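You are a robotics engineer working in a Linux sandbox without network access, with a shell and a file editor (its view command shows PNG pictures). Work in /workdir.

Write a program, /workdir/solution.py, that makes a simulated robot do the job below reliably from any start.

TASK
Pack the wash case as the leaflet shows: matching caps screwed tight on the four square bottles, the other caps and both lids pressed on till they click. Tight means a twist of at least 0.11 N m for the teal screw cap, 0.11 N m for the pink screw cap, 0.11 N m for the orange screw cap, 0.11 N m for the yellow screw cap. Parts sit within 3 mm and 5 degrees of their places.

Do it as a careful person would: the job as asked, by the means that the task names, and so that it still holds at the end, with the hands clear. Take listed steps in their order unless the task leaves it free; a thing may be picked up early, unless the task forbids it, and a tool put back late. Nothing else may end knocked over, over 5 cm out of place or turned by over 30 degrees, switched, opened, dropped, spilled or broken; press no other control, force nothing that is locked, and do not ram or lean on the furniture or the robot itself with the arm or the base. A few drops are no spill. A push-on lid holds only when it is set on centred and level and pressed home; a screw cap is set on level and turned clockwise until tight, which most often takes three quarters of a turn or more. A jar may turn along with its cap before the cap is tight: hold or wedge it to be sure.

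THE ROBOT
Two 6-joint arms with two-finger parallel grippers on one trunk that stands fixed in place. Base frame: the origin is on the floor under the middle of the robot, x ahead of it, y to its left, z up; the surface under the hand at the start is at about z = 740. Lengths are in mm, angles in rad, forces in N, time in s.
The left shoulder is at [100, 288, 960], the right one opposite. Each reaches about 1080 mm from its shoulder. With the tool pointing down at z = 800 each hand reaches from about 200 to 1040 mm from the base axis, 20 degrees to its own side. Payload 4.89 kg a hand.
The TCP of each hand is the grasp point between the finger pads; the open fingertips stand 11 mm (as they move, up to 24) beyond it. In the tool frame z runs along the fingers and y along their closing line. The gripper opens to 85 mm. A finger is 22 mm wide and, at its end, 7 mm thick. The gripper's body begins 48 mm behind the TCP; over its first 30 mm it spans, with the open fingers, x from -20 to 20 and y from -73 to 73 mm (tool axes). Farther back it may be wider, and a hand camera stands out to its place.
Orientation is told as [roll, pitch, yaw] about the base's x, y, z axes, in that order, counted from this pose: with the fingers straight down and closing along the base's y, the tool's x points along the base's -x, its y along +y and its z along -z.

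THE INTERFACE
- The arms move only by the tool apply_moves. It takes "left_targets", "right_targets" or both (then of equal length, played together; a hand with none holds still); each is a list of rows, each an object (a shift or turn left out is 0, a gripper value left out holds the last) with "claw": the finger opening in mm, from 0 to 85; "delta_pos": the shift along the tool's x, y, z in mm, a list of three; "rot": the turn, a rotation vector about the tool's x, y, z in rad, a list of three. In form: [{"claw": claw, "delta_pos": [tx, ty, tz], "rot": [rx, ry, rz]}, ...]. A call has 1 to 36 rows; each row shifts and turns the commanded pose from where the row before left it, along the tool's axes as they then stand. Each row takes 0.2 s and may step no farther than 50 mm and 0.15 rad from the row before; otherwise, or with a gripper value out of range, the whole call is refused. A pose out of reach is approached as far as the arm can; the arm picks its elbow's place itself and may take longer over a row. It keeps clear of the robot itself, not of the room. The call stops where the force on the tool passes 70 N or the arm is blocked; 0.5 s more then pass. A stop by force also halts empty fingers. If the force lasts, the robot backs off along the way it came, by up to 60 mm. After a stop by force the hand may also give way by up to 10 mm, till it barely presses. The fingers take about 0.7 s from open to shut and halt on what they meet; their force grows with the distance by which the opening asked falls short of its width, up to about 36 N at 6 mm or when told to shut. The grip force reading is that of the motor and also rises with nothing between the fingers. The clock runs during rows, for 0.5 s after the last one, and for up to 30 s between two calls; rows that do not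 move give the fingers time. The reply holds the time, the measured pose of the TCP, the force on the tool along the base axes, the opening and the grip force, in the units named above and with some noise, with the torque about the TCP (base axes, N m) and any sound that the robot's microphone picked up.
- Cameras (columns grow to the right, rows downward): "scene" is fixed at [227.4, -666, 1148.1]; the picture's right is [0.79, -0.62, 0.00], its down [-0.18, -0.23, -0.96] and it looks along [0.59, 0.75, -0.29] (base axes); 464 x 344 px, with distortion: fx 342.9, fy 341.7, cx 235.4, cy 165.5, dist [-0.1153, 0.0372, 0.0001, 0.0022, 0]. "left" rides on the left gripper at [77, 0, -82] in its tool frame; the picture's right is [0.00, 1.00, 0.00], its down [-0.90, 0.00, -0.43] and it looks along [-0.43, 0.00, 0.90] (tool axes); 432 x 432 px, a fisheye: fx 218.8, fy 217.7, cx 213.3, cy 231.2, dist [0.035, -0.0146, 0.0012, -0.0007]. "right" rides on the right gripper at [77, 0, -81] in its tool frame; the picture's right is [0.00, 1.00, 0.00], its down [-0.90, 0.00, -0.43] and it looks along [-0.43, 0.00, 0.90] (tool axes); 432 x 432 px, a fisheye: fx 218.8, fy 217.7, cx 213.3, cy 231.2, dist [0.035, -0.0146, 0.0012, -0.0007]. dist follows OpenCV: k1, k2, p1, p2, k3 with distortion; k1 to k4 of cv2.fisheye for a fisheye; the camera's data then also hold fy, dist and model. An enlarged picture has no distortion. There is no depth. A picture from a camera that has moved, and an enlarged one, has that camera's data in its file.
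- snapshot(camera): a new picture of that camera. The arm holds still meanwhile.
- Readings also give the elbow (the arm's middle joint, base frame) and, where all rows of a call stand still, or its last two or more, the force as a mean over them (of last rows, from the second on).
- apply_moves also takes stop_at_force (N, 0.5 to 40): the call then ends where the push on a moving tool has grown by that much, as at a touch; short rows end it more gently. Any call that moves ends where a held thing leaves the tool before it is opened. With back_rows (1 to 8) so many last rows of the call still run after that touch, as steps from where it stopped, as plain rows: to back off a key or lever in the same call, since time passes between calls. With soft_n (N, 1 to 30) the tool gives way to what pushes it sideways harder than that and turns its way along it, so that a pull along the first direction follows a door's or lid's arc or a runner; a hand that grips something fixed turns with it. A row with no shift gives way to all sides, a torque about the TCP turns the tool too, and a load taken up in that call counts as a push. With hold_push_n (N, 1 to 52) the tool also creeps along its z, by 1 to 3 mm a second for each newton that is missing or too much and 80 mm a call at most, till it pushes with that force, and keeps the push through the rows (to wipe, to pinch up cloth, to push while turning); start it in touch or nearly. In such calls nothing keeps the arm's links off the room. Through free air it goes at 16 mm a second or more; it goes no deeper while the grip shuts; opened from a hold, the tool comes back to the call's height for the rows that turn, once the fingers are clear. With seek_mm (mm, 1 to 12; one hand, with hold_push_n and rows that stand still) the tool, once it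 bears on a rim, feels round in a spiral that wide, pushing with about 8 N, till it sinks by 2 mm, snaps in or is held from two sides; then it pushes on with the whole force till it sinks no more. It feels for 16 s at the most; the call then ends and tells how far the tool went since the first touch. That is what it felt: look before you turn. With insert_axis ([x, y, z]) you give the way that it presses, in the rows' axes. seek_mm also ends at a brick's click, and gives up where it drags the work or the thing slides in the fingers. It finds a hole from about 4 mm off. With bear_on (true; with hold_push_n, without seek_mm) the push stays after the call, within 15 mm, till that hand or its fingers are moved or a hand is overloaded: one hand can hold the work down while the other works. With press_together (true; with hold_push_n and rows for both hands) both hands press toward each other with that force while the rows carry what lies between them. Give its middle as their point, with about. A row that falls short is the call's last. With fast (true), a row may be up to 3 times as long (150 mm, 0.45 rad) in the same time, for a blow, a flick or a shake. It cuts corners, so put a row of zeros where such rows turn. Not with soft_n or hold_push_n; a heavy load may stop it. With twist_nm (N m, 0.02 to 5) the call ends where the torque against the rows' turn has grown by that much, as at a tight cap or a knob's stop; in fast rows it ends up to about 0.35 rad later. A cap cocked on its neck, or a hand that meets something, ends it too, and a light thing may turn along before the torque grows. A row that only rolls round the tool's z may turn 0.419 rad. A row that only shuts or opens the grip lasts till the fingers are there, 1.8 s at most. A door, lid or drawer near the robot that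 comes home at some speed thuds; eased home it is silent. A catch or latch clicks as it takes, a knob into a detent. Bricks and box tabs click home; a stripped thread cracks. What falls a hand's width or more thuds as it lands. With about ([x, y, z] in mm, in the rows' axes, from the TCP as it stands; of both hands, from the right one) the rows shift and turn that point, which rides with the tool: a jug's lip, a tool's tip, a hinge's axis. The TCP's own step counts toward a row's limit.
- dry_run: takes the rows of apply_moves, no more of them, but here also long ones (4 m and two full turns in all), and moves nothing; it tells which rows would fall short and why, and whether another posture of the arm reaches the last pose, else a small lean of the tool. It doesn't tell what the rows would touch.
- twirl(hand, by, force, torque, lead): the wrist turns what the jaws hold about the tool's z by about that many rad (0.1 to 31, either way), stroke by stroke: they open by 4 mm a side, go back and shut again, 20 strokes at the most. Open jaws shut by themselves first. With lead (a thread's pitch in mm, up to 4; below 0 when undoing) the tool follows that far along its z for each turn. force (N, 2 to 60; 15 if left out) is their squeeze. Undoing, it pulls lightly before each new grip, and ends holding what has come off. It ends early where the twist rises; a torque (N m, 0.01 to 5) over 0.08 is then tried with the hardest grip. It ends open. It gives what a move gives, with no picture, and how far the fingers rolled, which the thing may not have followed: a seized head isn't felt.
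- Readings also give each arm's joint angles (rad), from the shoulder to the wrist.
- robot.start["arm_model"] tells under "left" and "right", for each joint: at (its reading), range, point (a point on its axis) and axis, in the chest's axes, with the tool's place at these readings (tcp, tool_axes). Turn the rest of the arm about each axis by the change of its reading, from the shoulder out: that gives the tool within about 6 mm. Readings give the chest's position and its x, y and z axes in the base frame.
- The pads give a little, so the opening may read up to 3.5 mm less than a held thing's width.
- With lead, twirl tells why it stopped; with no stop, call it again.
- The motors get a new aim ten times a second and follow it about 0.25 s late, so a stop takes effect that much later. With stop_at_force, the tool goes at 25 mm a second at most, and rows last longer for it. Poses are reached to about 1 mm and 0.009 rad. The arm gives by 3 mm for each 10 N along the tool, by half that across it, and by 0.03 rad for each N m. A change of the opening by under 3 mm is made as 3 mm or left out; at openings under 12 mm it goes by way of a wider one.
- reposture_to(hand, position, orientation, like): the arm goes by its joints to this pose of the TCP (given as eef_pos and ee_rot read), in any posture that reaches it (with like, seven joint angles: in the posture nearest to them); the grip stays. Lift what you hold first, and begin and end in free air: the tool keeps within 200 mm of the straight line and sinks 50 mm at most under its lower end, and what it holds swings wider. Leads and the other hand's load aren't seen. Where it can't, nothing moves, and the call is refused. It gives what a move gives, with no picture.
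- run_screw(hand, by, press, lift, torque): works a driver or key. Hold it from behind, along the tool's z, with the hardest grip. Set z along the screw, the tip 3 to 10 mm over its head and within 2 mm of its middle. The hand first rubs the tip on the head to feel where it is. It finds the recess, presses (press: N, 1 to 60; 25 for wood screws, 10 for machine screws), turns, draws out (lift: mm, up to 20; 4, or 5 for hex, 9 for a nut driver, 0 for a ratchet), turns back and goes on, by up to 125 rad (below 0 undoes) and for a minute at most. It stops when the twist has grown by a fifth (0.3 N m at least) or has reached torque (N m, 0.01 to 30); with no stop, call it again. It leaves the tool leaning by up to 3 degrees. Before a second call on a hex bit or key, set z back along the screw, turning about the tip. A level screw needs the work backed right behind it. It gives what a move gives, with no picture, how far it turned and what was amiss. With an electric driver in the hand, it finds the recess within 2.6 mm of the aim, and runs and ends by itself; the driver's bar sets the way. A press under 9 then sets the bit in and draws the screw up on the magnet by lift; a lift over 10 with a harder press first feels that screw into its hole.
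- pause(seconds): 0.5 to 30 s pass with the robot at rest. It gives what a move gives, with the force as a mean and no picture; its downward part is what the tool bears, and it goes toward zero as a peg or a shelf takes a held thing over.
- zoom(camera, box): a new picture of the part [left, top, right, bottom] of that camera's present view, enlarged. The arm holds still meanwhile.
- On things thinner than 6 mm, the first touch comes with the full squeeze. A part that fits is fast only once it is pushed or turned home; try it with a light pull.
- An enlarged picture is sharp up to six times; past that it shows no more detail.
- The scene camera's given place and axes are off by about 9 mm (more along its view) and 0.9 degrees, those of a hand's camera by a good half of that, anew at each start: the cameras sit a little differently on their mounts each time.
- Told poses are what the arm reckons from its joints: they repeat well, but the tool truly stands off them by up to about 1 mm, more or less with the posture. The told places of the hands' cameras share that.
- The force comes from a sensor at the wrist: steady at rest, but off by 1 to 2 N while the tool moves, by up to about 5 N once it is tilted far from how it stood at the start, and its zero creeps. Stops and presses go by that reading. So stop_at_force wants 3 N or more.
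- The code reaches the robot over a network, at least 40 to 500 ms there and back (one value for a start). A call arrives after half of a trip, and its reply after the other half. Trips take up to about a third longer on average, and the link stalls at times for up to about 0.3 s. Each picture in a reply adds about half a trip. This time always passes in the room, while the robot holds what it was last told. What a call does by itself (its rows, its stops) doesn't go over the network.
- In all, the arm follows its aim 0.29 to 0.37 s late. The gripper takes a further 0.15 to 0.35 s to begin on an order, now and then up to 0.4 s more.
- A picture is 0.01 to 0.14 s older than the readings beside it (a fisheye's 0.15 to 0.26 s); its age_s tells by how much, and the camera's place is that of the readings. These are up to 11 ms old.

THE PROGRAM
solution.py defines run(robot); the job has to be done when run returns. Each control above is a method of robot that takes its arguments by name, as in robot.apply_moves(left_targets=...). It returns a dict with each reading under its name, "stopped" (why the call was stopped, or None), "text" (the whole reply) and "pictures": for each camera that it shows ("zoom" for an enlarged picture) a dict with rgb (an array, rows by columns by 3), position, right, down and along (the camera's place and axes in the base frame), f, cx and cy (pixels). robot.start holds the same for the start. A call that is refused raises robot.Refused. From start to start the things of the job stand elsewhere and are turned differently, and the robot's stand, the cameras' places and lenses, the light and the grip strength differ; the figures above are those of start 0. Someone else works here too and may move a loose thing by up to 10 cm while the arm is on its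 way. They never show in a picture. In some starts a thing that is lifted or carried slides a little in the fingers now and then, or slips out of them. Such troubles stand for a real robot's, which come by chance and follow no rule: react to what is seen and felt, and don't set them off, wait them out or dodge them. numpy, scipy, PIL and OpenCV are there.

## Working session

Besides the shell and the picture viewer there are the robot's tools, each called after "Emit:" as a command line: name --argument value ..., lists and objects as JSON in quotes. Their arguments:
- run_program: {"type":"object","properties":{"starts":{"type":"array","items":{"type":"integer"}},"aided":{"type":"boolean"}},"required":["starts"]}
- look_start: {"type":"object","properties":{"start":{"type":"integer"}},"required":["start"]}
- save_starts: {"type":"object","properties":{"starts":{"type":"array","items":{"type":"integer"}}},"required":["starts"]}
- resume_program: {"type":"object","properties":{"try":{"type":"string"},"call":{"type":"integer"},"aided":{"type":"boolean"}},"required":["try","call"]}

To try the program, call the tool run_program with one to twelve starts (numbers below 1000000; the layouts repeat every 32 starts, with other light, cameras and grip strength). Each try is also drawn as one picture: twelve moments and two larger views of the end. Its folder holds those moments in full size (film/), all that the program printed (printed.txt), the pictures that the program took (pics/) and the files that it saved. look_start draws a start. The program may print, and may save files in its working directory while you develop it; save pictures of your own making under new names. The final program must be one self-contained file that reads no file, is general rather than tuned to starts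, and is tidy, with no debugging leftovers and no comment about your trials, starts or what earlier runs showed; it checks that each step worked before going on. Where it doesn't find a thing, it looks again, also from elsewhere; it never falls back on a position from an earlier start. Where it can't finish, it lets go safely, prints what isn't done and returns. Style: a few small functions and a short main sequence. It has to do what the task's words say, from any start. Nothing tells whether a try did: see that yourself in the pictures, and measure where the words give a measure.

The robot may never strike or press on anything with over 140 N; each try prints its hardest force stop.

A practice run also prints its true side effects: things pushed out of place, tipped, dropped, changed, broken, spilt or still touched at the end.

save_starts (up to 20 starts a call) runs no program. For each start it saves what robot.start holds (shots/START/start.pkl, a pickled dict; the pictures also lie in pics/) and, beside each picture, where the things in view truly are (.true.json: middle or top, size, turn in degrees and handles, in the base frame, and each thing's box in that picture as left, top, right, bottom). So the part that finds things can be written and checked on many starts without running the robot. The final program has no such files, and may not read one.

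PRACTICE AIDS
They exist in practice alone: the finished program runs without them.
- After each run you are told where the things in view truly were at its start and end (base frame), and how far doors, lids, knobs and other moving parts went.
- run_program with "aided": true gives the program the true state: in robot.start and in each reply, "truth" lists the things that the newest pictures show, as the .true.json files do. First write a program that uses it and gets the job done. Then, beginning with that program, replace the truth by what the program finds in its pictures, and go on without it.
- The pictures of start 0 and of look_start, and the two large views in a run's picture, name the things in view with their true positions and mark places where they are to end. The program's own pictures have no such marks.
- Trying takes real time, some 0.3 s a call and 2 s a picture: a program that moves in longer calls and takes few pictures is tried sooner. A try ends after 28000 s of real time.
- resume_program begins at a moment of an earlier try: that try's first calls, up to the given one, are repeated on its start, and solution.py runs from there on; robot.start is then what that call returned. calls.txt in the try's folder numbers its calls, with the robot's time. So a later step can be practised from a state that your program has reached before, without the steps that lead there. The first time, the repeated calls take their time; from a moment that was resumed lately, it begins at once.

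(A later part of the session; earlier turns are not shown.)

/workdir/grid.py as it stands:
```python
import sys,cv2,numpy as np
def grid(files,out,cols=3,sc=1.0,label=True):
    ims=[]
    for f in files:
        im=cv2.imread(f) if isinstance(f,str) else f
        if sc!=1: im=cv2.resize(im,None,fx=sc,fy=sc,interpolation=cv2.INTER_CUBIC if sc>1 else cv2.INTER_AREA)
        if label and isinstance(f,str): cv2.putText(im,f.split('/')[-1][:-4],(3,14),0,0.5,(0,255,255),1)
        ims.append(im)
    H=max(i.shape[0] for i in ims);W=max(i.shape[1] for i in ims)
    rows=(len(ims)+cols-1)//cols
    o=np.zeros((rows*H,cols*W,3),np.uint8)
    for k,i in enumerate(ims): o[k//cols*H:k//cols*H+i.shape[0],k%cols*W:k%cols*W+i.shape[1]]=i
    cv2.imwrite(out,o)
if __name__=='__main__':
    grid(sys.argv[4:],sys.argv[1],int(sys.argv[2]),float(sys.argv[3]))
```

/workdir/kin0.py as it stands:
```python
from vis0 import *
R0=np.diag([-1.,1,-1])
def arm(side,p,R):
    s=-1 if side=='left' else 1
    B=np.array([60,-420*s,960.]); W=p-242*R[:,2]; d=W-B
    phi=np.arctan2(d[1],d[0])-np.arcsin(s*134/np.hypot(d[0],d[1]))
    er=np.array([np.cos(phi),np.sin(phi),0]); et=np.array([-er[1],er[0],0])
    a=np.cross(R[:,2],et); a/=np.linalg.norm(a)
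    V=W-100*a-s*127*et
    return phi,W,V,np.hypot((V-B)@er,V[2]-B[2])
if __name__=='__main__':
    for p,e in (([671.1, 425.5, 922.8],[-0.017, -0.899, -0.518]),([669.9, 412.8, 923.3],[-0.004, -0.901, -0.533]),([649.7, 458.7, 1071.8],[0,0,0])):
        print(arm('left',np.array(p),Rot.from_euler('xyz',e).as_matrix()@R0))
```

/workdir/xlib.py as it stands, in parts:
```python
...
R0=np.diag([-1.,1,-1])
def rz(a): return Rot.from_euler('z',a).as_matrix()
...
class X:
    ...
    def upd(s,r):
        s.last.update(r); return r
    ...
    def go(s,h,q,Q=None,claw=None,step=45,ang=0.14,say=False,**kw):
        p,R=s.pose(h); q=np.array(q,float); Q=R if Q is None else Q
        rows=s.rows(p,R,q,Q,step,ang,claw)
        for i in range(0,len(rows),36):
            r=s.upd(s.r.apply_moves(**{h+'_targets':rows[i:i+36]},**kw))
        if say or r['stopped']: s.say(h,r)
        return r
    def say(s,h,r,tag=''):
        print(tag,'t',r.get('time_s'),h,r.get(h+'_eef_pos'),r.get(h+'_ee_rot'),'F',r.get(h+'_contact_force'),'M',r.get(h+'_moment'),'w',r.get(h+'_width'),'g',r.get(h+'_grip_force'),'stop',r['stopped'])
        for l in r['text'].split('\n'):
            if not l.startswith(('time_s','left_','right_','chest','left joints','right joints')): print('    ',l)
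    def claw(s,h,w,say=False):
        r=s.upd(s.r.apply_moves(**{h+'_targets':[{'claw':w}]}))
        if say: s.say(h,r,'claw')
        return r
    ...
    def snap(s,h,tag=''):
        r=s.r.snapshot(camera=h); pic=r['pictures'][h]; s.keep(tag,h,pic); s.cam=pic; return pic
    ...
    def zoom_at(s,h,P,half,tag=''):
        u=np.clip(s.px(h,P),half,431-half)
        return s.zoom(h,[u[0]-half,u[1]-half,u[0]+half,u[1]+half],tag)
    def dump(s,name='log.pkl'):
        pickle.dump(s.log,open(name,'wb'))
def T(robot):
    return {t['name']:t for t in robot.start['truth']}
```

View /workdir/v/a.png

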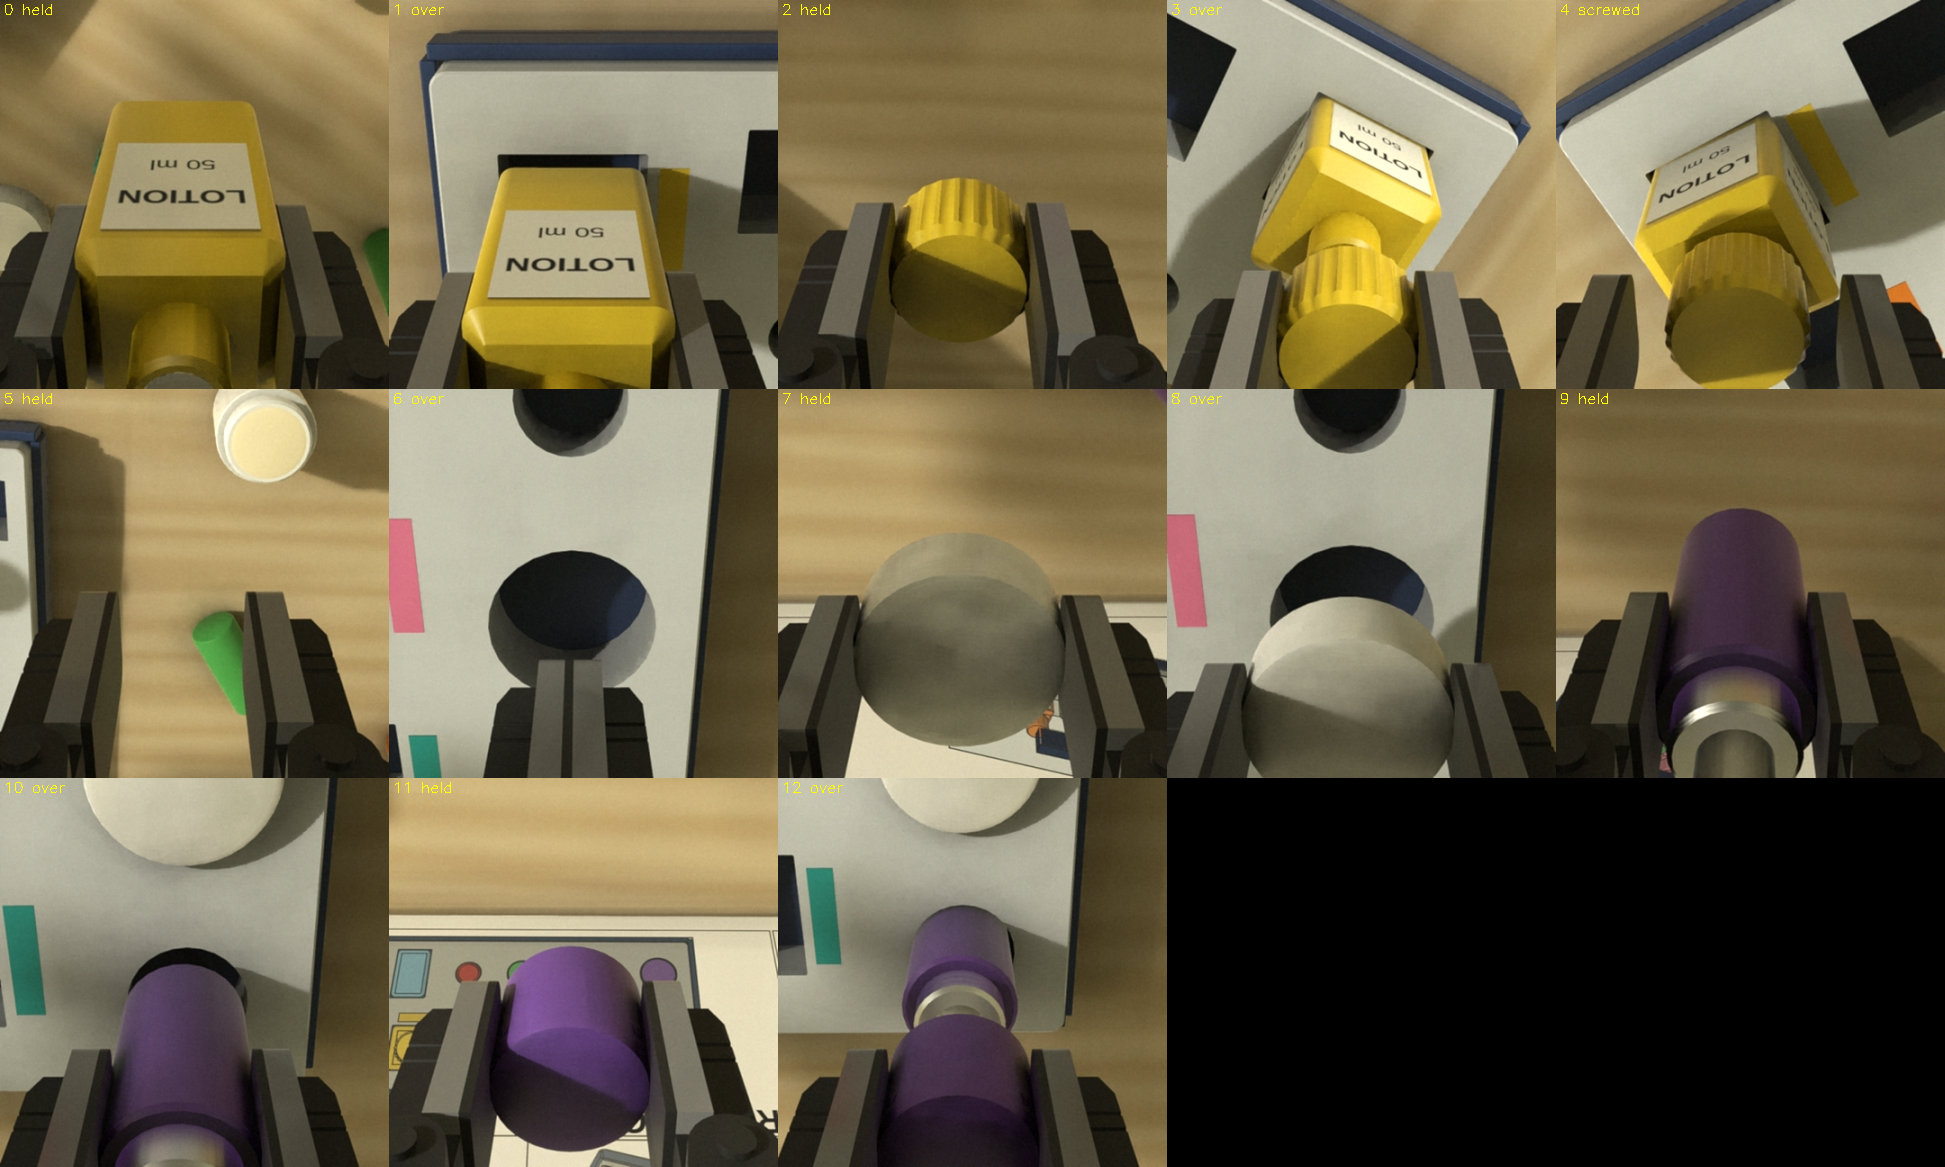

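```bash
cd /workdir; grep -n -B3 -A3 twirl runs/008_start26/calls.txt; cat > e5.py <<'E'
def run(robot):
    x=X(robot); h='left'; t0=time.time()
    def tr(*names):
        r=robot.snapshot(camera='scene')
        for k in r['truth']:
            if k['name'] in names: print('   TRUE',k['name'],k['centre'],k['yaw'],k['tilt'],k['foot_top_z'])
    x.upd(robot.pause(seconds=0.5))
    for i in range(3):
        r=x.upd(robot.twirl(hand=h,by=12,force=25,torque=0.16,lead=4)); x.say(h,r,'twirl'); tr('lotion bottle','yellow screw cap','wash case')
        print(time.time()-t0)
        if r['stopped'] or 'twist' in r['text']: break
    x.claw(h,0,say=True)
    for i in range(8):
        r=x.upd(robot.apply_moves(left_targets=[{'rot':[0,0,0.02]},{},{},{}])); x.say(h,r,'turn'); tr('lotion bottle','yellow screw cap','wash case')
    x.claw(h,40,say=True)
E
cat xlib.py e5.py > solution.py
```

```text
28-28 41.1 s zoom
29-29 43.1 s apply_moves
30-30 43.4 s snapshot
31:31 86.8 s twirl
32-32 87.0 s snapshot
33-33 87.4 s zoom
34-34 88.8 s apply_moves
```

Emit:
resume_program --try "008_start26" --call 31 --aided true

```text
start 26: the program ran to its end; ended at 136 s after 21 calls; force stops 0; side effects: none; picture: runs/009_start26/film.png
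truly, at the start (base frame, mm): wash case middle [582.0, -14.0, 754.0], turned 176.0 degrees; shampoo bottle middle [572.0, 327.0, 776.0], turned -160.0 degrees; conditioner bottle middle [813.0, 305.0, 776.0], turned 72.0 degrees; shower gel bottle middle [644.0, 364.0, 776.0], turned 169.0 degrees; lotion bottle middle [657.0, 114.0, 776.0], turned 123.0 degrees; spray bottle middle [771.0, 180.0, 777.0], turned -145.0 degrees; cream pot middle [451.0, 119.0, 762.0], turned -165.0 degrees; travel toothbrush middle [702.0, 260.0, 785.0], turned -108.0 degrees; lip balm middle [752.0, 425.0, 771.0], turned 170.0 degrees; soap case middle [584.0, 403.0, 769.0], turned 29.0 degrees; teal screw cap middle [729.0, 127.0, 749.0], turned 74.0 degrees; pink screw cap middle [751.0, 329.0, 749.0], turned 47.0 degrees; orange screw cap middle [639.0, 240.0, 749.0], turned -50.0 degrees; yellow screw cap middle [852.0, 392.0, 749.0], turned -15.0 degrees; purple spray cap middle [837.0, -44.0, 753.0], turned 90.0 degrees; white pot lid middle [790.0, 97.0, 747.0], turned -102.0 degrees
truly, at the end (base frame, mm): wash case middle [583.0, -18.0, 754.0], turned 173.0 degrees; shampoo bottle middle [572.0, 327.0, 776.0], turned -160.0 degrees; conditioner bottle middle [813.0, 305.0, 776.0], turned 72.0 degrees; shower gel bottle middle [644.0, 364.0, 776.0], turned 169.0 degrees; lotion bottle middle [494.0, -38.0, 782.0], turned 81.0 degrees; spray bottle middle [771.0, 180.0, 777.0], turned -145.0 degrees; cream pot middle [451.0, 119.0, 762.0], turned -165.0 degrees; travel toothbrush middle [702.0, 260.0, 785.0], turned -108.0 degrees; lip balm middle [752.0, 425.0, 771.0], turned 170.0 degrees; soap case middle [584.0, 403.0, 769.0], turned 29.0 degrees; teal screw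 cap middle [729.0, 127.0, 749.0], turned 74.0 degrees; pink screw cap middle [751.0, 329.0, 749.0], turned 47.0 degrees; orange screw cap middle [639.0, 240.0, 749.0], turned -50.0 degrees; yellow screw cap middle [494.0, -38.0, 815.0], turned 159.0 degrees; purple spray cap middle [837.0, -44.0, 753.0], turned 90.0 degrees; white pot lid middle [790.0, 97.0, 747.0], turned -102.0 degrees
 0 [746.0, 818.0]
   TRUE yellow screw cap [494.0, -39.0, 815.0] 165.0 0 [806.0, 824.0]
turn t 122.0 left [494.3, -37.6, 837.6] [0.007, 0.002, -2.227] F [0.1, 0.4, -0.7] M [-0.06, -0.02, 0.01] w 25.6 g 40.0 stop None
   TRUE wash case [582.0, -14.0, 754.0] 176.0 0 [740.0, 768.0]
   TRUE lotion bottle [494.0, -39.0, 782.0] 85.0 0 [746.0, 818.0]
   TRUE yellow screw cap [494.0, -39.0, 815.0] 164.0 0 [806.0, 824.0]
turn t 124.0 left [494.2, -37.5, 837.6] [0.005, 0.002, -2.246] F [-0.9, 0.7, -0.4] M [-0.01, -0.03, 0.01] w 25.6 g 39.9 stop None
   TRUE wash case [582.0, -14.0, 754.0] 176.0 0 [740.0, 768.0]
   TRUE lotion bottle [493.0, -38.0, 782.0] 84.0 0 [746.0, 818.0]
   TRUE yellow screw cap [493.0, -38.0, 815.0] 163.0 0 [806.0, 824.0]
turn t 126.0 left [494.1, -37.4, 837.6] [0.005, 0.002, -2.264] F [-0.1, -0.3, -0.8] M [0.04, -0.01, 0.18] w 25.6 g 40.3 stop None
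   TRUE wash case [582.0, -14.0, 754.0] 176.0 0 [740.0, 768.0]
   TRUE lotion bottle [493.0, -38.0, 782.0] 84.0 0 [746.0, 818.0]
   TRUE yellow screw cap [493.0, -38.0, 815.0] 162.0 0 [806.0, 824.0]
turn t 128.1 left [494.0, -37.3, 837.6] [0.005, 0.001, -2.281] F [-0.7, 0.9, 0.1] M [-0.04, 0.0, 0.38] w 25.6 g 39.8 stop None
   TRUE wash case [582.0, -14.0, 754.0] 176.0 0 [740.0, 768.0]
   TRUE lotion bottle [493.0, -38.0, 782.0] 83.0 0 [746.0, 818.0]
   TRUE yellow screw cap [493.0, -38.0, 815.0] 161.0 0 [806.0, 824.0]
turn t 130.1 left [494.0, -37.1, 837.6] [0.005, 0.002, -2.297] F [-0.2, 0.6, 0.2] M [0.02, 0.03, 0.38] w 25.6 g 39.9 stop None
   TRUE wash case [582.0, -15.0, 754.0] 175.0 0 [740.0, 768.0]
   TRUE lotion bottle [493.0, -38.0, 782.0] 82.0 0 [746.0, 818.0]
   TRUE yellow screw cap [493.0, -38.0, 815.0] 161.0 0 [806.0, 824.0]
turn t 132.2 left [494.3, -37.3, 837.6] [0.004, 0.0, -2.316] F [0.2, 0.6, 0.2] M [-0.05, 0.07, 0.37] w 25.6 g 39.8 stop None
   TRUE wash case [583.0, -17.0, 754.0] 174.0 0 [740.0, 768.0]
   TRUE lotion bottle [494.0, -38.0, 782.0] 81.0 0 [746.0, 818.0]
   TRUE yellow screw cap [494.0, -38.0, 815.0] 160.0 0 [806.0, 824.0]
turn t 134.2 left [494.2, -37.1, 837.6] [0.004, 0.0, -2.342] F [0.0, 1.5, -0.6] M [-0.06, 0.04, 0.39] w 25.6 g 39.9 stop None
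   TRUE wash case [583.0, -18.0, 754.0] 173.0 0 [740.0, 768.0]
   TRUE lotion bottle [494.0, -38.0, 782.0] 80.0 0 [746.0, 818.0]
   TRUE yellow screw cap [494.0, -38.0, 815.0] 159.0 0 [806.0, 824.0]
claw t 136.0 left [494.2, -37.1, 837.6] [0.003, 0.0, -2.351] F [0.3, 0.4, 0.1] M [-0.06, 0.02, -0.01] w 40.4 g 0.0 stop None
```

```bash
cd /workdir; cat $(ls -d runs/* | tail -1)/printed.txt | cut -c1-300
```

```text
twirl t 116.5 left [494.3, -37.6, 837.5] [0.007, 0.0, -2.192] F [-0.2, -0.5, 0.4] M [0.08, -0.04, 0.01] w 38.4 g 0.0 stop the twist at the wrist rose to the torque asked for
     fingers rolled: 4.835
     strokes: 4
     stopped: the twist at the wrist rose to the torque asked for
   TRUE wash case [582.0, -14.0, 754.0] 176.0 0 [740.0, 768.0]
   TRUE lotion bottle [493.0, -38.0, 782.0] 87.0 0 [746.0, 818.0]
   TRUE yellow screw cap [493.0, -38.0, 815.0] 166.0 0 [806.0, 824.0]
33.64355182647705
claw t 118.3 left [494.3, -37.7, 837.6] [0.007, 0.002, -2.192] F [-0.1, -0.6, 0.4] M [0.07, -0.05, 0.01] w 25.6 g 39.9 stop None
turn t 119.9 left [494.3, -37.6, 837.6] [0.007, 0.002, -2.209] F [0.0, 0.0, -0.5] M [0.03, -0.02, 0.01] w 25.6 g 39.5 stop None
   TRUE wash case [582.0, -14.0, 754.0] 176.0 0 [740.0, 768.0]
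   TRUE lotion bottle [494.0, -39.0, 782.0] 86.0 0 [746.0, 818.0]
   TRUE yellow screw cap [494.0, -39.0, 815.0] 165.0 0 [806.0, 824.0]
turn t 122.0 left [494.3, -37.6, 837.6] [0.007, 0.002, -2.227] F [0.1, 0.4, -0.7] M [-0.06, -0.02, 0.01] w 25.6 g 40.0 stop None
   TRUE wash case [582.0, -14.0, 754.0] 176.0 0 [740.0, 768.0]
   TRUE lotion bottle [494.0, -39.0, 782.0] 85.0 0 [746.0, 818.0]
   TRUE yellow screw cap [494.0, -39.0, 815.0] 164.0 0 [806.0, 824.0]
turn t 124.0 left [494.2, -37.5, 837.6] [0.005, 0.002, -2.246] F [-0.9, 0.7, -0.4] M [-0.01, -0.03, 0.01] w 25.6 g 39.9 stop None
   TRUE wash case [582.0, -14.0, 754.0] 176.0 0 [740.0, 768.0]
   TRUE lotion bottle [493.0, -38.0, 782.0] 84.0 0 [746.0, 818.0]
   TRUE yellow screw cap [493.0, -38.0, 815.0] 163.0 0 [806.0, 824.0]
turn t 126.0 left [494.1, -37.4, 837.6] [0.005, 0.002, -2.264] F [-0.1, -0.3, -0.8] M [0.04, -0.01, 0.18] w 25.6 g 40.3 stop None
   TRUE wash case [582.0, -14.0, 754.0] 176.0 0 [740.0, 768.0]
   TRUE lotion bottle [493.0, -38.0, 782.0] 84.0 0 [746.0, 818.0]
   TRUE yellow screw cap [493.0, -38.0, 815.0] 162.0 0 [806.0, 824.0]
turn t 128.1 left [494.0, -37.3, 837.6] [0.005, 0.001, -2.281] F [-0.7, 0.9, 0.1] M [-0.04, 0.0, 0.38] w 25.6 g 39.8 stop None
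   TRUE wash case [582.0, -14.0, 754.0] 176.0 0 [740.0, 768.0]
   TRUE lotion bottle [493.0, -38.0, 782.0] 83.0 0 [746.0, 818.0]
   TRUE yellow screw cap [493.0, -38.0, 815.0] 161.0 0 [806.0, 824.0]
turn t 130.1 left [494.0, -37.1, 837.6] [0.005, 0.002, -2.297] F [-0.2, 0.6, 0.2] M [0.02, 0.03, 0.38] w 25.6 g 39.9 stop None
   TRUE wash case [582.0, -15.0, 754.0] 175.0 0 [740.0, 768.0]
   TRUE lotion bottle [493.0, -38.0, 782.0] 82.0 0 [746.0, 818.0]
   TRUE yellow screw cap [493.0, -38.0, 815.0] 161.0 0 [806.0, 824.0]
turn t 132.2 left [494.3, -37.3, 837.6] [0.004, 0.0, -2.316] F [0.2, 0.6, 0.2] M [-0.05, 0.07, 0.37] w 25.6 g 39.8 stop None
   TRUE wash case [583.0, -17.0, 754.0] 174.0 0 [740.0, 768.0]
   TRUE lotion bottle [494.0, -38.0, 782.0] 81.0 0 [746.0, 818.0]
   TRUE yellow screw cap [494.0, -38.0, 815.0] 160.0 0 [806.0, 824.0]
turn t 134.2 left [494.2, -37.1, 837.6] [0.004, 0.0, -2.342] F [0.0, 1.5, -0.6] M [-0.06, 0.04, 0.39] w 25.6 g 39.9 stop None
   TRUE wash case [583.0, -18.0, 754.0] 173.0 0 [740.0, 768.0]
   TRUE lotion bottle [494.0, -38.0, 782.0] 80.0 0 [746.0, 818.0]
   TRUE yellow screw cap [494.0, -38.0, 815.0] 159.0 0 [806.0, 824.0]
claw t 136.0 left [494.2, -37.1, 837.6] [0.003, 0.0, -2.351] F [0.3, 0.4, 0.1] M [-0.06, 0.02, -0.01] w 40.4 g 0.0 stop None
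```

```bash
cd /workdir
cat > e6.py <<'E'
def run(robot):
    x=X(robot); t=T(robot); t0=time.time()
    c=np.array(t['wash case']['centre']); c[2]=768
    x.go('right',[450,-520,1050],R0)
    for h,yaw,pts in (('left',-1.57,[(560,370),(800,370),(800,180),(560,180),(560,-20),(800,-20)]),('right',1.57,[(560,-220),(800,-220),(800,-20),(560,-20)])):
        for p in pts:
            x.go(h,[p[0],p[1],950],rz(yaw)@R0); x.snap(h,'survey')
        for a in (yaw,0,-yaw):
            x.go(h,[c[0],c[1],900],rz(a)@R0); x.upd(robot.pause(seconds=0.5)); x.zoom_at(h,c,130,'case')
        x.go(h,[c[0],c[1],930],R0)
        if h=='left':
            for n,k in t.items():
                if n=='wash case': continue
                P=np.array(k['centre']); q=P[:2]-[10,0]; q[1]=min(q[1],390)
                d=q-[60,420]; L=np.linalg.norm(d); pitch=0
                if L>880: q=np.array([60,420])+d*880/L
                x.go(h,[q[0],q[1],880],R0); x.zoom_at(h,P,55,n)
            x.go(h,[450,380,1050],R0)
    x.log.append(dict(tag='truth',t=t,pic=robot.start['pictures']['scene']))
    x.dump(); print(time.time()-t0)
E
cat xlib.py e6.py > solution.py
```

```text
(no output)
```

Emit:
run_program --starts '[2,9,10,36,45,61]' --aided true

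```text
start 2: the program ran to its end; ended at 92 s after 72 calls; force stops 0; side effects: none; picture: runs/010_start2/film.png
truly, at the start (base frame, mm): wash case middle [765.0, -12.0, 754.0], turned -90.0 degrees; shampoo bottle middle [707.0, 303.0, 776.0], turned 96.0 degrees; conditioner bottle middle [580.0, 125.0, 776.0], turned -44.0 degrees; shower gel bottle middle [673.0, 194.0, 776.0], turned -138.0 degrees; lotion bottle middle [538.0, 276.0, 776.0], turned 7.0 degrees; spray bottle middle [886.0, 239.0, 777.0], turned -123.0 degrees; cream pot middle [809.0, 278.0, 762.0], turned -166.0 degrees; travel toothbrush middle [1008.0, 229.0, 785.0], turned -98.0 degrees; lip balm middle [610.0, 410.0, 771.0], turned -50.0 degrees; soap case middle [618.0, -81.0, 769.0], turned 49.0 degrees; teal screw cap middle [842.0, 171.0, 749.0], turned 114.0 degrees; pink screw cap middle [877.0, 340.0, 749.0], turned -5.0 degrees; orange screw cap middle [790.0, 154.0, 749.0], turned 94.0 degrees; yellow screw cap middle [1086.0, 254.0, 749.0], turned -110.0 degrees; purple spray cap middle [892.0, 89.0, 753.0], turned -5.0 degrees; white pot lid middle [932.0, -72.0, 747.0], turned -43.0 degrees
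truly, at the end (base frame, mm): wash case middle [765.0, -12.0, 754.0], turned -90.0 degrees; shampoo bottle middle [707.0, 303.0, 776.0], turned 96.0 degrees; conditioner bottle middle [580.0, 125.0, 776.0], turned -44.0 degrees; shower gel bottle middle [673.0, 194.0, 776.0], turned -138.0 degrees; lotion bottle middle [538.0, 276.0, 776.0], turned 7.0 degrees; spray bottle middle [886.0, 239.0, 777.0], turned -123.0 degrees; cream pot middle [809.0, 278.0, 762.0], turned -166.0 degrees; travel toothbrush middle [1008.0, 229.0, 785.0], turned -98.0 degrees; lip balm middle [610.0, 410.0, 771.0], turned -50.0 degrees; soap case middle [618.0, -81.0, 769.0], turned 49.0 degrees; teal screw cap middle [842.0, 171.0, 749.0], turned 114.0 degrees; pink screw cap middle [877.0, 340.0, 749.0], turned -5.0 degrees; orange screw cap middle [790.0, 154.0, 749.0], turned 94.0 degrees; yellow screw cap middle [1086.0, 254.0, 749.0], turned -110.0 degrees; purple spray cap middle [892.0, 89.0, 753.0], turned -5.0 degrees; white pot lid middle [932.0, -72.0, 747.0], turned -43.0 degrees
78.2029960155487

start 9: the program ran to its end; ended at 92 s after 72 calls; force stops 0; side effects: none; picture: runs/010_start9/film.png
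truly, at the start (base frame, mm): wash case middle [519.0, -27.0, 754.0], turned 127.0 degrees; shampoo bottle middle [914.0, 370.0, 776.0], turned 146.0 degrees; conditioner bottle middle [731.0, 178.0, 776.0], turned 11.0 degrees; shower gel bottle middle [757.0, 447.0, 776.0], turned 91.0 degrees; lotion bottle middle [523.0, 265.0, 776.0], turned 71.0 degrees; spray bottle middle [639.0, 316.0, 777.0], turned -89.0 degrees; cream pot middle [875.0, 291.0, 762.0], turned -46.0 degrees; travel toothbrush middle [720.0, 363.0, 785.0], turned -61.0 degrees; lip balm middle [773.0, 269.0, 771.0], turned 23.0 degrees; soap case middle [646.0, 238.0, 769.0], turned 31.0 degrees; teal screw cap middle [729.0, 308.0, 749.0], turned 73.0 degrees; pink screw cap middle [786.0, 132.0, 749.0], turned -18.0 degrees; orange screw cap middle [813.0, -201.0, 749.0], turned 128.0 degrees; yellow screw cap middle [773.0, -80.0, 749.0], turned -85.0 degrees; purple spray cap middle [795.0, 189.0, 753.0], turned -54.0 degrees; white pot lid middle [712.0, -26.0, 747.0], turned -51.0 degrees
truly, at the end (base frame, mm): wash case middle [519.0, -27.0, 754.0], turned 127.0 degrees; shampoo bottle middle [914.0, 370.0, 776.0], turned 146.0 degrees; conditioner bottle middle [731.0, 178.0, 776.0], turned 11.0 degrees; shower gel bottle middle [757.0, 447.0, 776.0], turned 91.0 degrees; lotion bottle middle [523.0, 265.0, 776.0], turned 71.0 degrees; spray bottle middle [639.0, 316.0, 777.0], turned -89.0 degrees; cream pot middle [875.0, 291.0, 762.0], turned -46.0 degrees; travel toothbrush middle [720.0, 363.0, 785.0], turned -61.0 degrees; lip balm middle [773.0, 269.0, 771.0], turned 23.0 degrees; soap case middle [646.0, 238.0, 769.0], turned 31.0 degrees; teal screw cap middle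 [729.0, 308.0, 749.0], turned 73.0 degrees; pink screw cap middle [786.0, 132.0, 749.0], turned -18.0 degrees; orange screw cap middle [813.0, -201.0, 749.0], turned 128.0 degrees; yellow screw cap middle [773.0, -80.0, 749.0], turned -85.0 degrees; purple spray cap middle [795.0, 189.0, 753.0], turned -54.0 degrees; white pot lid middle [712.0, -26.0, 747.0], turned -51.0 degrees
79.30332016944885

start 10: the program ran to its end; ended at 120 s after 72 calls; force stops 0; side effects: none; picture: runs/010_start10/film.png
truly, at the start (base frame, mm): wash case middle [667.0, 16.0, 754.0], turned -92.0 degrees; shampoo bottle middle [678.0, 197.0, 776.0], turned -1.0 degrees; conditioner bottle middle [477.0, 397.0, 776.0], turned 4.0 degrees; shower gel bottle middle [557.0, 360.0, 776.0], turned 150.0 degrees; lotion bottle middle [773.0, 441.0, 776.0], turned 171.0 degrees; spray bottle middle [893.0, 320.0, 777.0], turned -54.0 degrees; cream pot middle [560.0, 212.0, 762.0], turned -108.0 degrees; travel toothbrush middle [684.0, 292.0, 785.0], turned -57.0 degrees; lip balm middle [758.0, 274.0, 771.0], turned -22.0 degrees; soap case middle [797.0, 141.0, 769.0], turned 178.0 degrees; teal screw cap middle [517.0, 95.0, 749.0], turned -25.0 degrees; pink screw cap middle [773.0, -73.0, 749.0], turned -173.0 degrees; orange screw cap middle [820.0, -146.0, 749.0], turned 53.0 degrees; yellow screw cap middle [849.0, 204.0, 749.0], turned -104.0 degrees; purple spray cap middle [538.0, -83.0, 753.0], turned 81.0 degrees; white pot lid middle [816.0, 44.0, 747.0], turned 144.0 degrees
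truly, at the end (base frame, mm): wash case middle [667.0, 16.0, 754.0], turned -92.0 degrees; shampoo bottle middle [678.0, 197.0, 776.0], turned -1.0 degrees; conditioner bottle middle [477.0, 397.0, 776.0], turned 4.0 degrees; shower gel bottle middle [557.0, 360.0, 776.0], turned 150.0 degrees; lotion bottle middle [773.0, 441.0, 776.0], turned 171.0 degrees; spray bottle middle [893.0, 320.0, 777.0], turned -54.0 degrees; cream pot middle [560.0, 212.0, 762.0], turned -108.0 degrees; travel toothbrush middle [684.0, 292.0, 785.0], turned -57.0 degrees; lip balm middle [758.0, 274.0, 771.0], turned -22.0 degrees; soap case middle [797.0, 141.0, 769.0], turned 178.0 degrees; teal screw cap middle [517.0, 95.0, 749.0], turned -25.0 degrees; pink screw cap middle [773.0, -73.0, 749.0], turned -173.0 degrees; orange screw cap middle [820.0, -146.0, 749.0], turned 53.0 degrees; yellow screw cap middle [849.0, 204.0, 749.0], turned -104.0 degrees; purple spray cap middle [538.0, -83.0, 753.0], turned 81.0 degrees; white pot lid middle [816.0, 44.0, 747.0], turned 144.0 degrees
96.51197838783264

start 36: the program ran to its end; ended at 87 s after 72 calls; force stops 0; side effects: none; picture: runs/010_start36/film.png
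truly, at the start (base frame, mm): wash case middle [677.0, -67.0, 754.0], turned -16.0 degrees; shampoo bottle middle [599.0, 73.0, 776.0], turned 153.0 degrees; conditioner bottle middle [790.0, 338.0, 776.0], turned -42.0 degrees; shower gel bottle middle [686.0, 68.0, 776.0], turned 83.0 degrees; lotion bottle middle [652.0, 180.0, 776.0], turned 125.0 degrees; spray bottle middle [879.0, 254.0, 777.0], turned 132.0 degrees; cream pot middle [665.0, 350.0, 762.0], turned -57.0 degrees; travel toothbrush middle [857.0, 323.0, 785.0], turned -104.0 degrees; lip balm middle [770.0, 437.0, 771.0], turned 157.0 degrees; soap case middle [819.0, 201.0, 769.0], turned 140.0 degrees; teal screw cap middle [738.0, 251.0, 749.0], turned -166.0 degrees; pink screw cap middle [834.0, -199.0, 749.0], turned 173.0 degrees; orange screw cap middle [903.0, -23.0, 749.0], turned 61.0 degrees; yellow screw cap middle [817.0, 121.0, 749.0], turned -175.0 degrees; purple spray cap middle [888.0, 56.0, 753.0], turned -148.0 degrees; white pot lid middle [732.0, 148.0, 747.0], turned -150.0 degrees
truly, at the end (base frame, mm): wash case middle [677.0, -67.0, 754.0], turned -16.0 degrees; shampoo bottle middle [599.0, 73.0, 776.0], turned 153.0 degrees; conditioner bottle middle [790.0, 338.0, 776.0], turned -42.0 degrees; shower gel bottle middle [686.0, 68.0, 776.0], turned 83.0 degrees; lotion bottle middle [652.0, 180.0, 776.0], turned 125.0 degrees; spray bottle middle [879.0, 254.0, 777.0], turned 132.0 degrees; cream pot middle [665.0, 350.0, 762.0], turned -57.0 degrees; travel toothbrush middle [857.0, 323.0, 785.0], turned -104.0 degrees; lip balm middle [770.0, 437.0, 771.0], turned 157.0 degrees; soap case middle [819.0, 201.0, 769.0], turned 140.0 degrees; teal screw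 cap middle [738.0, 251.0, 749.0], turned -166.0 degrees; pink screw cap middle [834.0, -199.0, 749.0], turned 173.0 degrees; orange screw cap middle [903.0, -23.0, 749.0], turned 61.0 degrees; yellow screw cap middle [817.0, 121.0, 749.0], turned -175.0 degrees; purple spray cap middle [888.0, 56.0, 753.0], turned -148.0 degrees; white pot lid middle [732.0, 148.0, 747.0], turned -150.0 degrees
76.3818850517273

start 45: the program ran to its end; ended at 102 s after 72 calls; force stops 0; side effects: none; picture: runs/010_start45/film.png
truly, at the start (base frame, mm): wash case middle [718.0, 104.0, 754.0], turned -91.0 degrees; shampoo bottle middle [776.0, 498.0, 776.0], turned 21.0 degrees; conditioner bottle middle [613.0, 385.0, 776.0], turned -88.0 degrees; shower gel bottle middle [896.0, 461.0, 776.0], turned 151.0 degrees; lotion bottle middle [849.0, 326.0, 776.0], turned -7.0 degrees; spray bottle middle [841.0, 143.0, 777.0], turned -171.0 degrees; cream pot middle [549.0, 308.0, 762.0], turned 94.0 degrees; travel toothbrush middle [838.0, 412.0, 785.0], turned -77.0 degrees; lip balm middle [899.0, 145.0, 771.0], turned -150.0 degrees; soap case middle [693.0, 486.0, 769.0], turned 132.0 degrees; teal screw cap middle [540.0, 87.0, 749.0], turned -112.0 degrees; pink screw cap middle [761.0, 307.0, 749.0], turned -56.0 degrees; orange screw cap middle [620.0, -80.0, 749.0], turned 131.0 degrees; yellow screw cap middle [714.0, 316.0, 749.0], turned -93.0 degrees; purple spray cap middle [886.0, 90.0, 753.0], turned 121.0 degrees; white pot lid middle [899.0, -33.0, 747.0], turned 16.0 degrees
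truly, at the end (base frame, mm): wash case middle [718.0, 104.0, 754.0], turned -91.0 degrees; shampoo bottle middle [776.0, 498.0, 776.0], turned 21.0 degrees; conditioner bottle middle [613.0, 385.0, 776.0], turned -88.0 degrees; shower gel bottle middle [896.0, 461.0, 776.0], turned 151.0 degrees; lotion bottle middle [849.0, 326.0, 776.0], turned -7.0 degrees; spray bottle middle [841.0, 143.0, 777.0], turned -171.0 degrees; cream pot middle [549.0, 308.0, 762.0], turned 94.0 degrees; travel toothbrush middle [838.0, 412.0, 785.0], turned -77.0 degrees; lip balm middle [899.0, 145.0, 771.0], turned -150.0 degrees; soap case middle [693.0, 486.0, 769.0], turned 132.0 degrees; teal screw cap middle [540.0, 87.0, 749.0], turned -112.0 degrees; pink screw cap middle [761.0, 307.0, 749.0], turned -56.0 degrees; orange screw cap middle [620.0, -80.0, 749.0], turned 131.0 degrees; yellow screw cap middle [714.0, 316.0, 749.0], turned -93.0 degrees; purple spray cap middle [886.0, 90.0, 753.0], turned 121.0 degrees; white pot lid middle [899.0, -33.0, 747.0], turned 16.0 degrees
85.58462405204773

start 61: the program ran to its end; ended at 96 s after 72 calls; force stops 0; side effects: none; picture: runs/010_start61/film.png
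truly, at the start (base frame, mm): wash case middle [551.0, -40.0, 754.0], turned 10.0 degrees; shampoo bottle middle [697.0, 306.0, 776.0], turned -24.0 degrees; conditioner bottle middle [648.0, 405.0, 776.0], turned 50.0 degrees; shower gel bottle middle [765.0, 191.0, 776.0], turned 90.0 degrees; lotion bottle middle [808.0, 276.0, 776.0], turned 7.0 degrees; spray bottle middle [675.0, 479.0, 777.0], turned 35.0 degrees; cream pot middle [668.0, 117.0, 762.0], turned -6.0 degrees; travel toothbrush middle [879.0, 244.0, 785.0], turned -105.0 degrees; lip balm middle [501.0, 113.0, 771.0], turned -40.0 degrees; soap case middle [631.0, 289.0, 769.0], turned 117.0 degrees; teal screw cap middle [524.0, 236.0, 749.0], turned 102.0 degrees; pink screw cap middle [539.0, 310.0, 749.0], turned -33.0 degrees; orange screw cap middle [730.0, -84.0, 749.0], turned 158.0 degrees; yellow screw cap middle [790.0, 110.0, 749.0], turned -46.0 degrees; purple spray cap middle [728.0, -137.0, 753.0], turned 23.0 degrees; white pot lid middle [767.0, 10.0, 747.0], turned 4.0 degrees
truly, at the end (base frame, mm): wash case middle [551.0, -40.0, 754.0], turned 10.0 degrees; shampoo bottle middle [697.0, 306.0, 776.0], turned -24.0 degrees; conditioner bottle middle [648.0, 405.0, 776.0], turned 50.0 degrees; shower gel bottle middle [765.0, 191.0, 776.0], turned 90.0 degrees; lotion bottle middle [808.0, 276.0, 776.0], turned 7.0 degrees; spray bottle middle [675.0, 479.0, 777.0], turned 35.0 degrees; cream pot middle [668.0, 117.0, 762.0], turned -6.0 degrees; travel toothbrush middle [879.0, 244.0, 785.0], turned -105.0 degrees; lip balm middle [501.0, 113.0, 771.0], turned -40.0 degrees; soap case middle [631.0, 289.0, 769.0], turned 117.0 degrees; teal screw cap middle [524.0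, 236.0, 749.0], turned 102.0 degrees; pink screw cap middle [539.0, 310.0, 749.0], turned -33.0 degrees; orange screw cap middle [730.0, -84.0, 749.0], turned 158.0 degrees; yellow screw cap middle [790.0, 110.0, 749.0], turned -46.0 degrees; purple spray cap middle [728.0, -137.0, 753.0], turned 23.0 degrees; white pot lid middle [767.0, 10.0, 747.0], turned 4.0 degrees
82.19263911247253
```

```bash
cd /workdir; ls runs
```

```text
002_start1
004_start0
005_start26
006_start26
007_start26
008_start26
009_start26
010_start10
010_start2
010_start36
010_start45
010_start61
010_start9
```

```bash
cd /workdir; python3 - <<'E'
import pickle,numpy as np,cv2
from grid import grid
ims=[]
for s,idx in ((2,[1,2,5,26]),(9,[0,1,2,26]),(10,[1,3,4,25])):
    L=pickle.load(open(f'runs/010_start{s}/log.pkl','rb'))
    ims+=[L[i]['pic']['rgb'][:,:,::-1] for i in idx]
grid(ims,'v/a.png',4)
E
```

```text
(no output)
```

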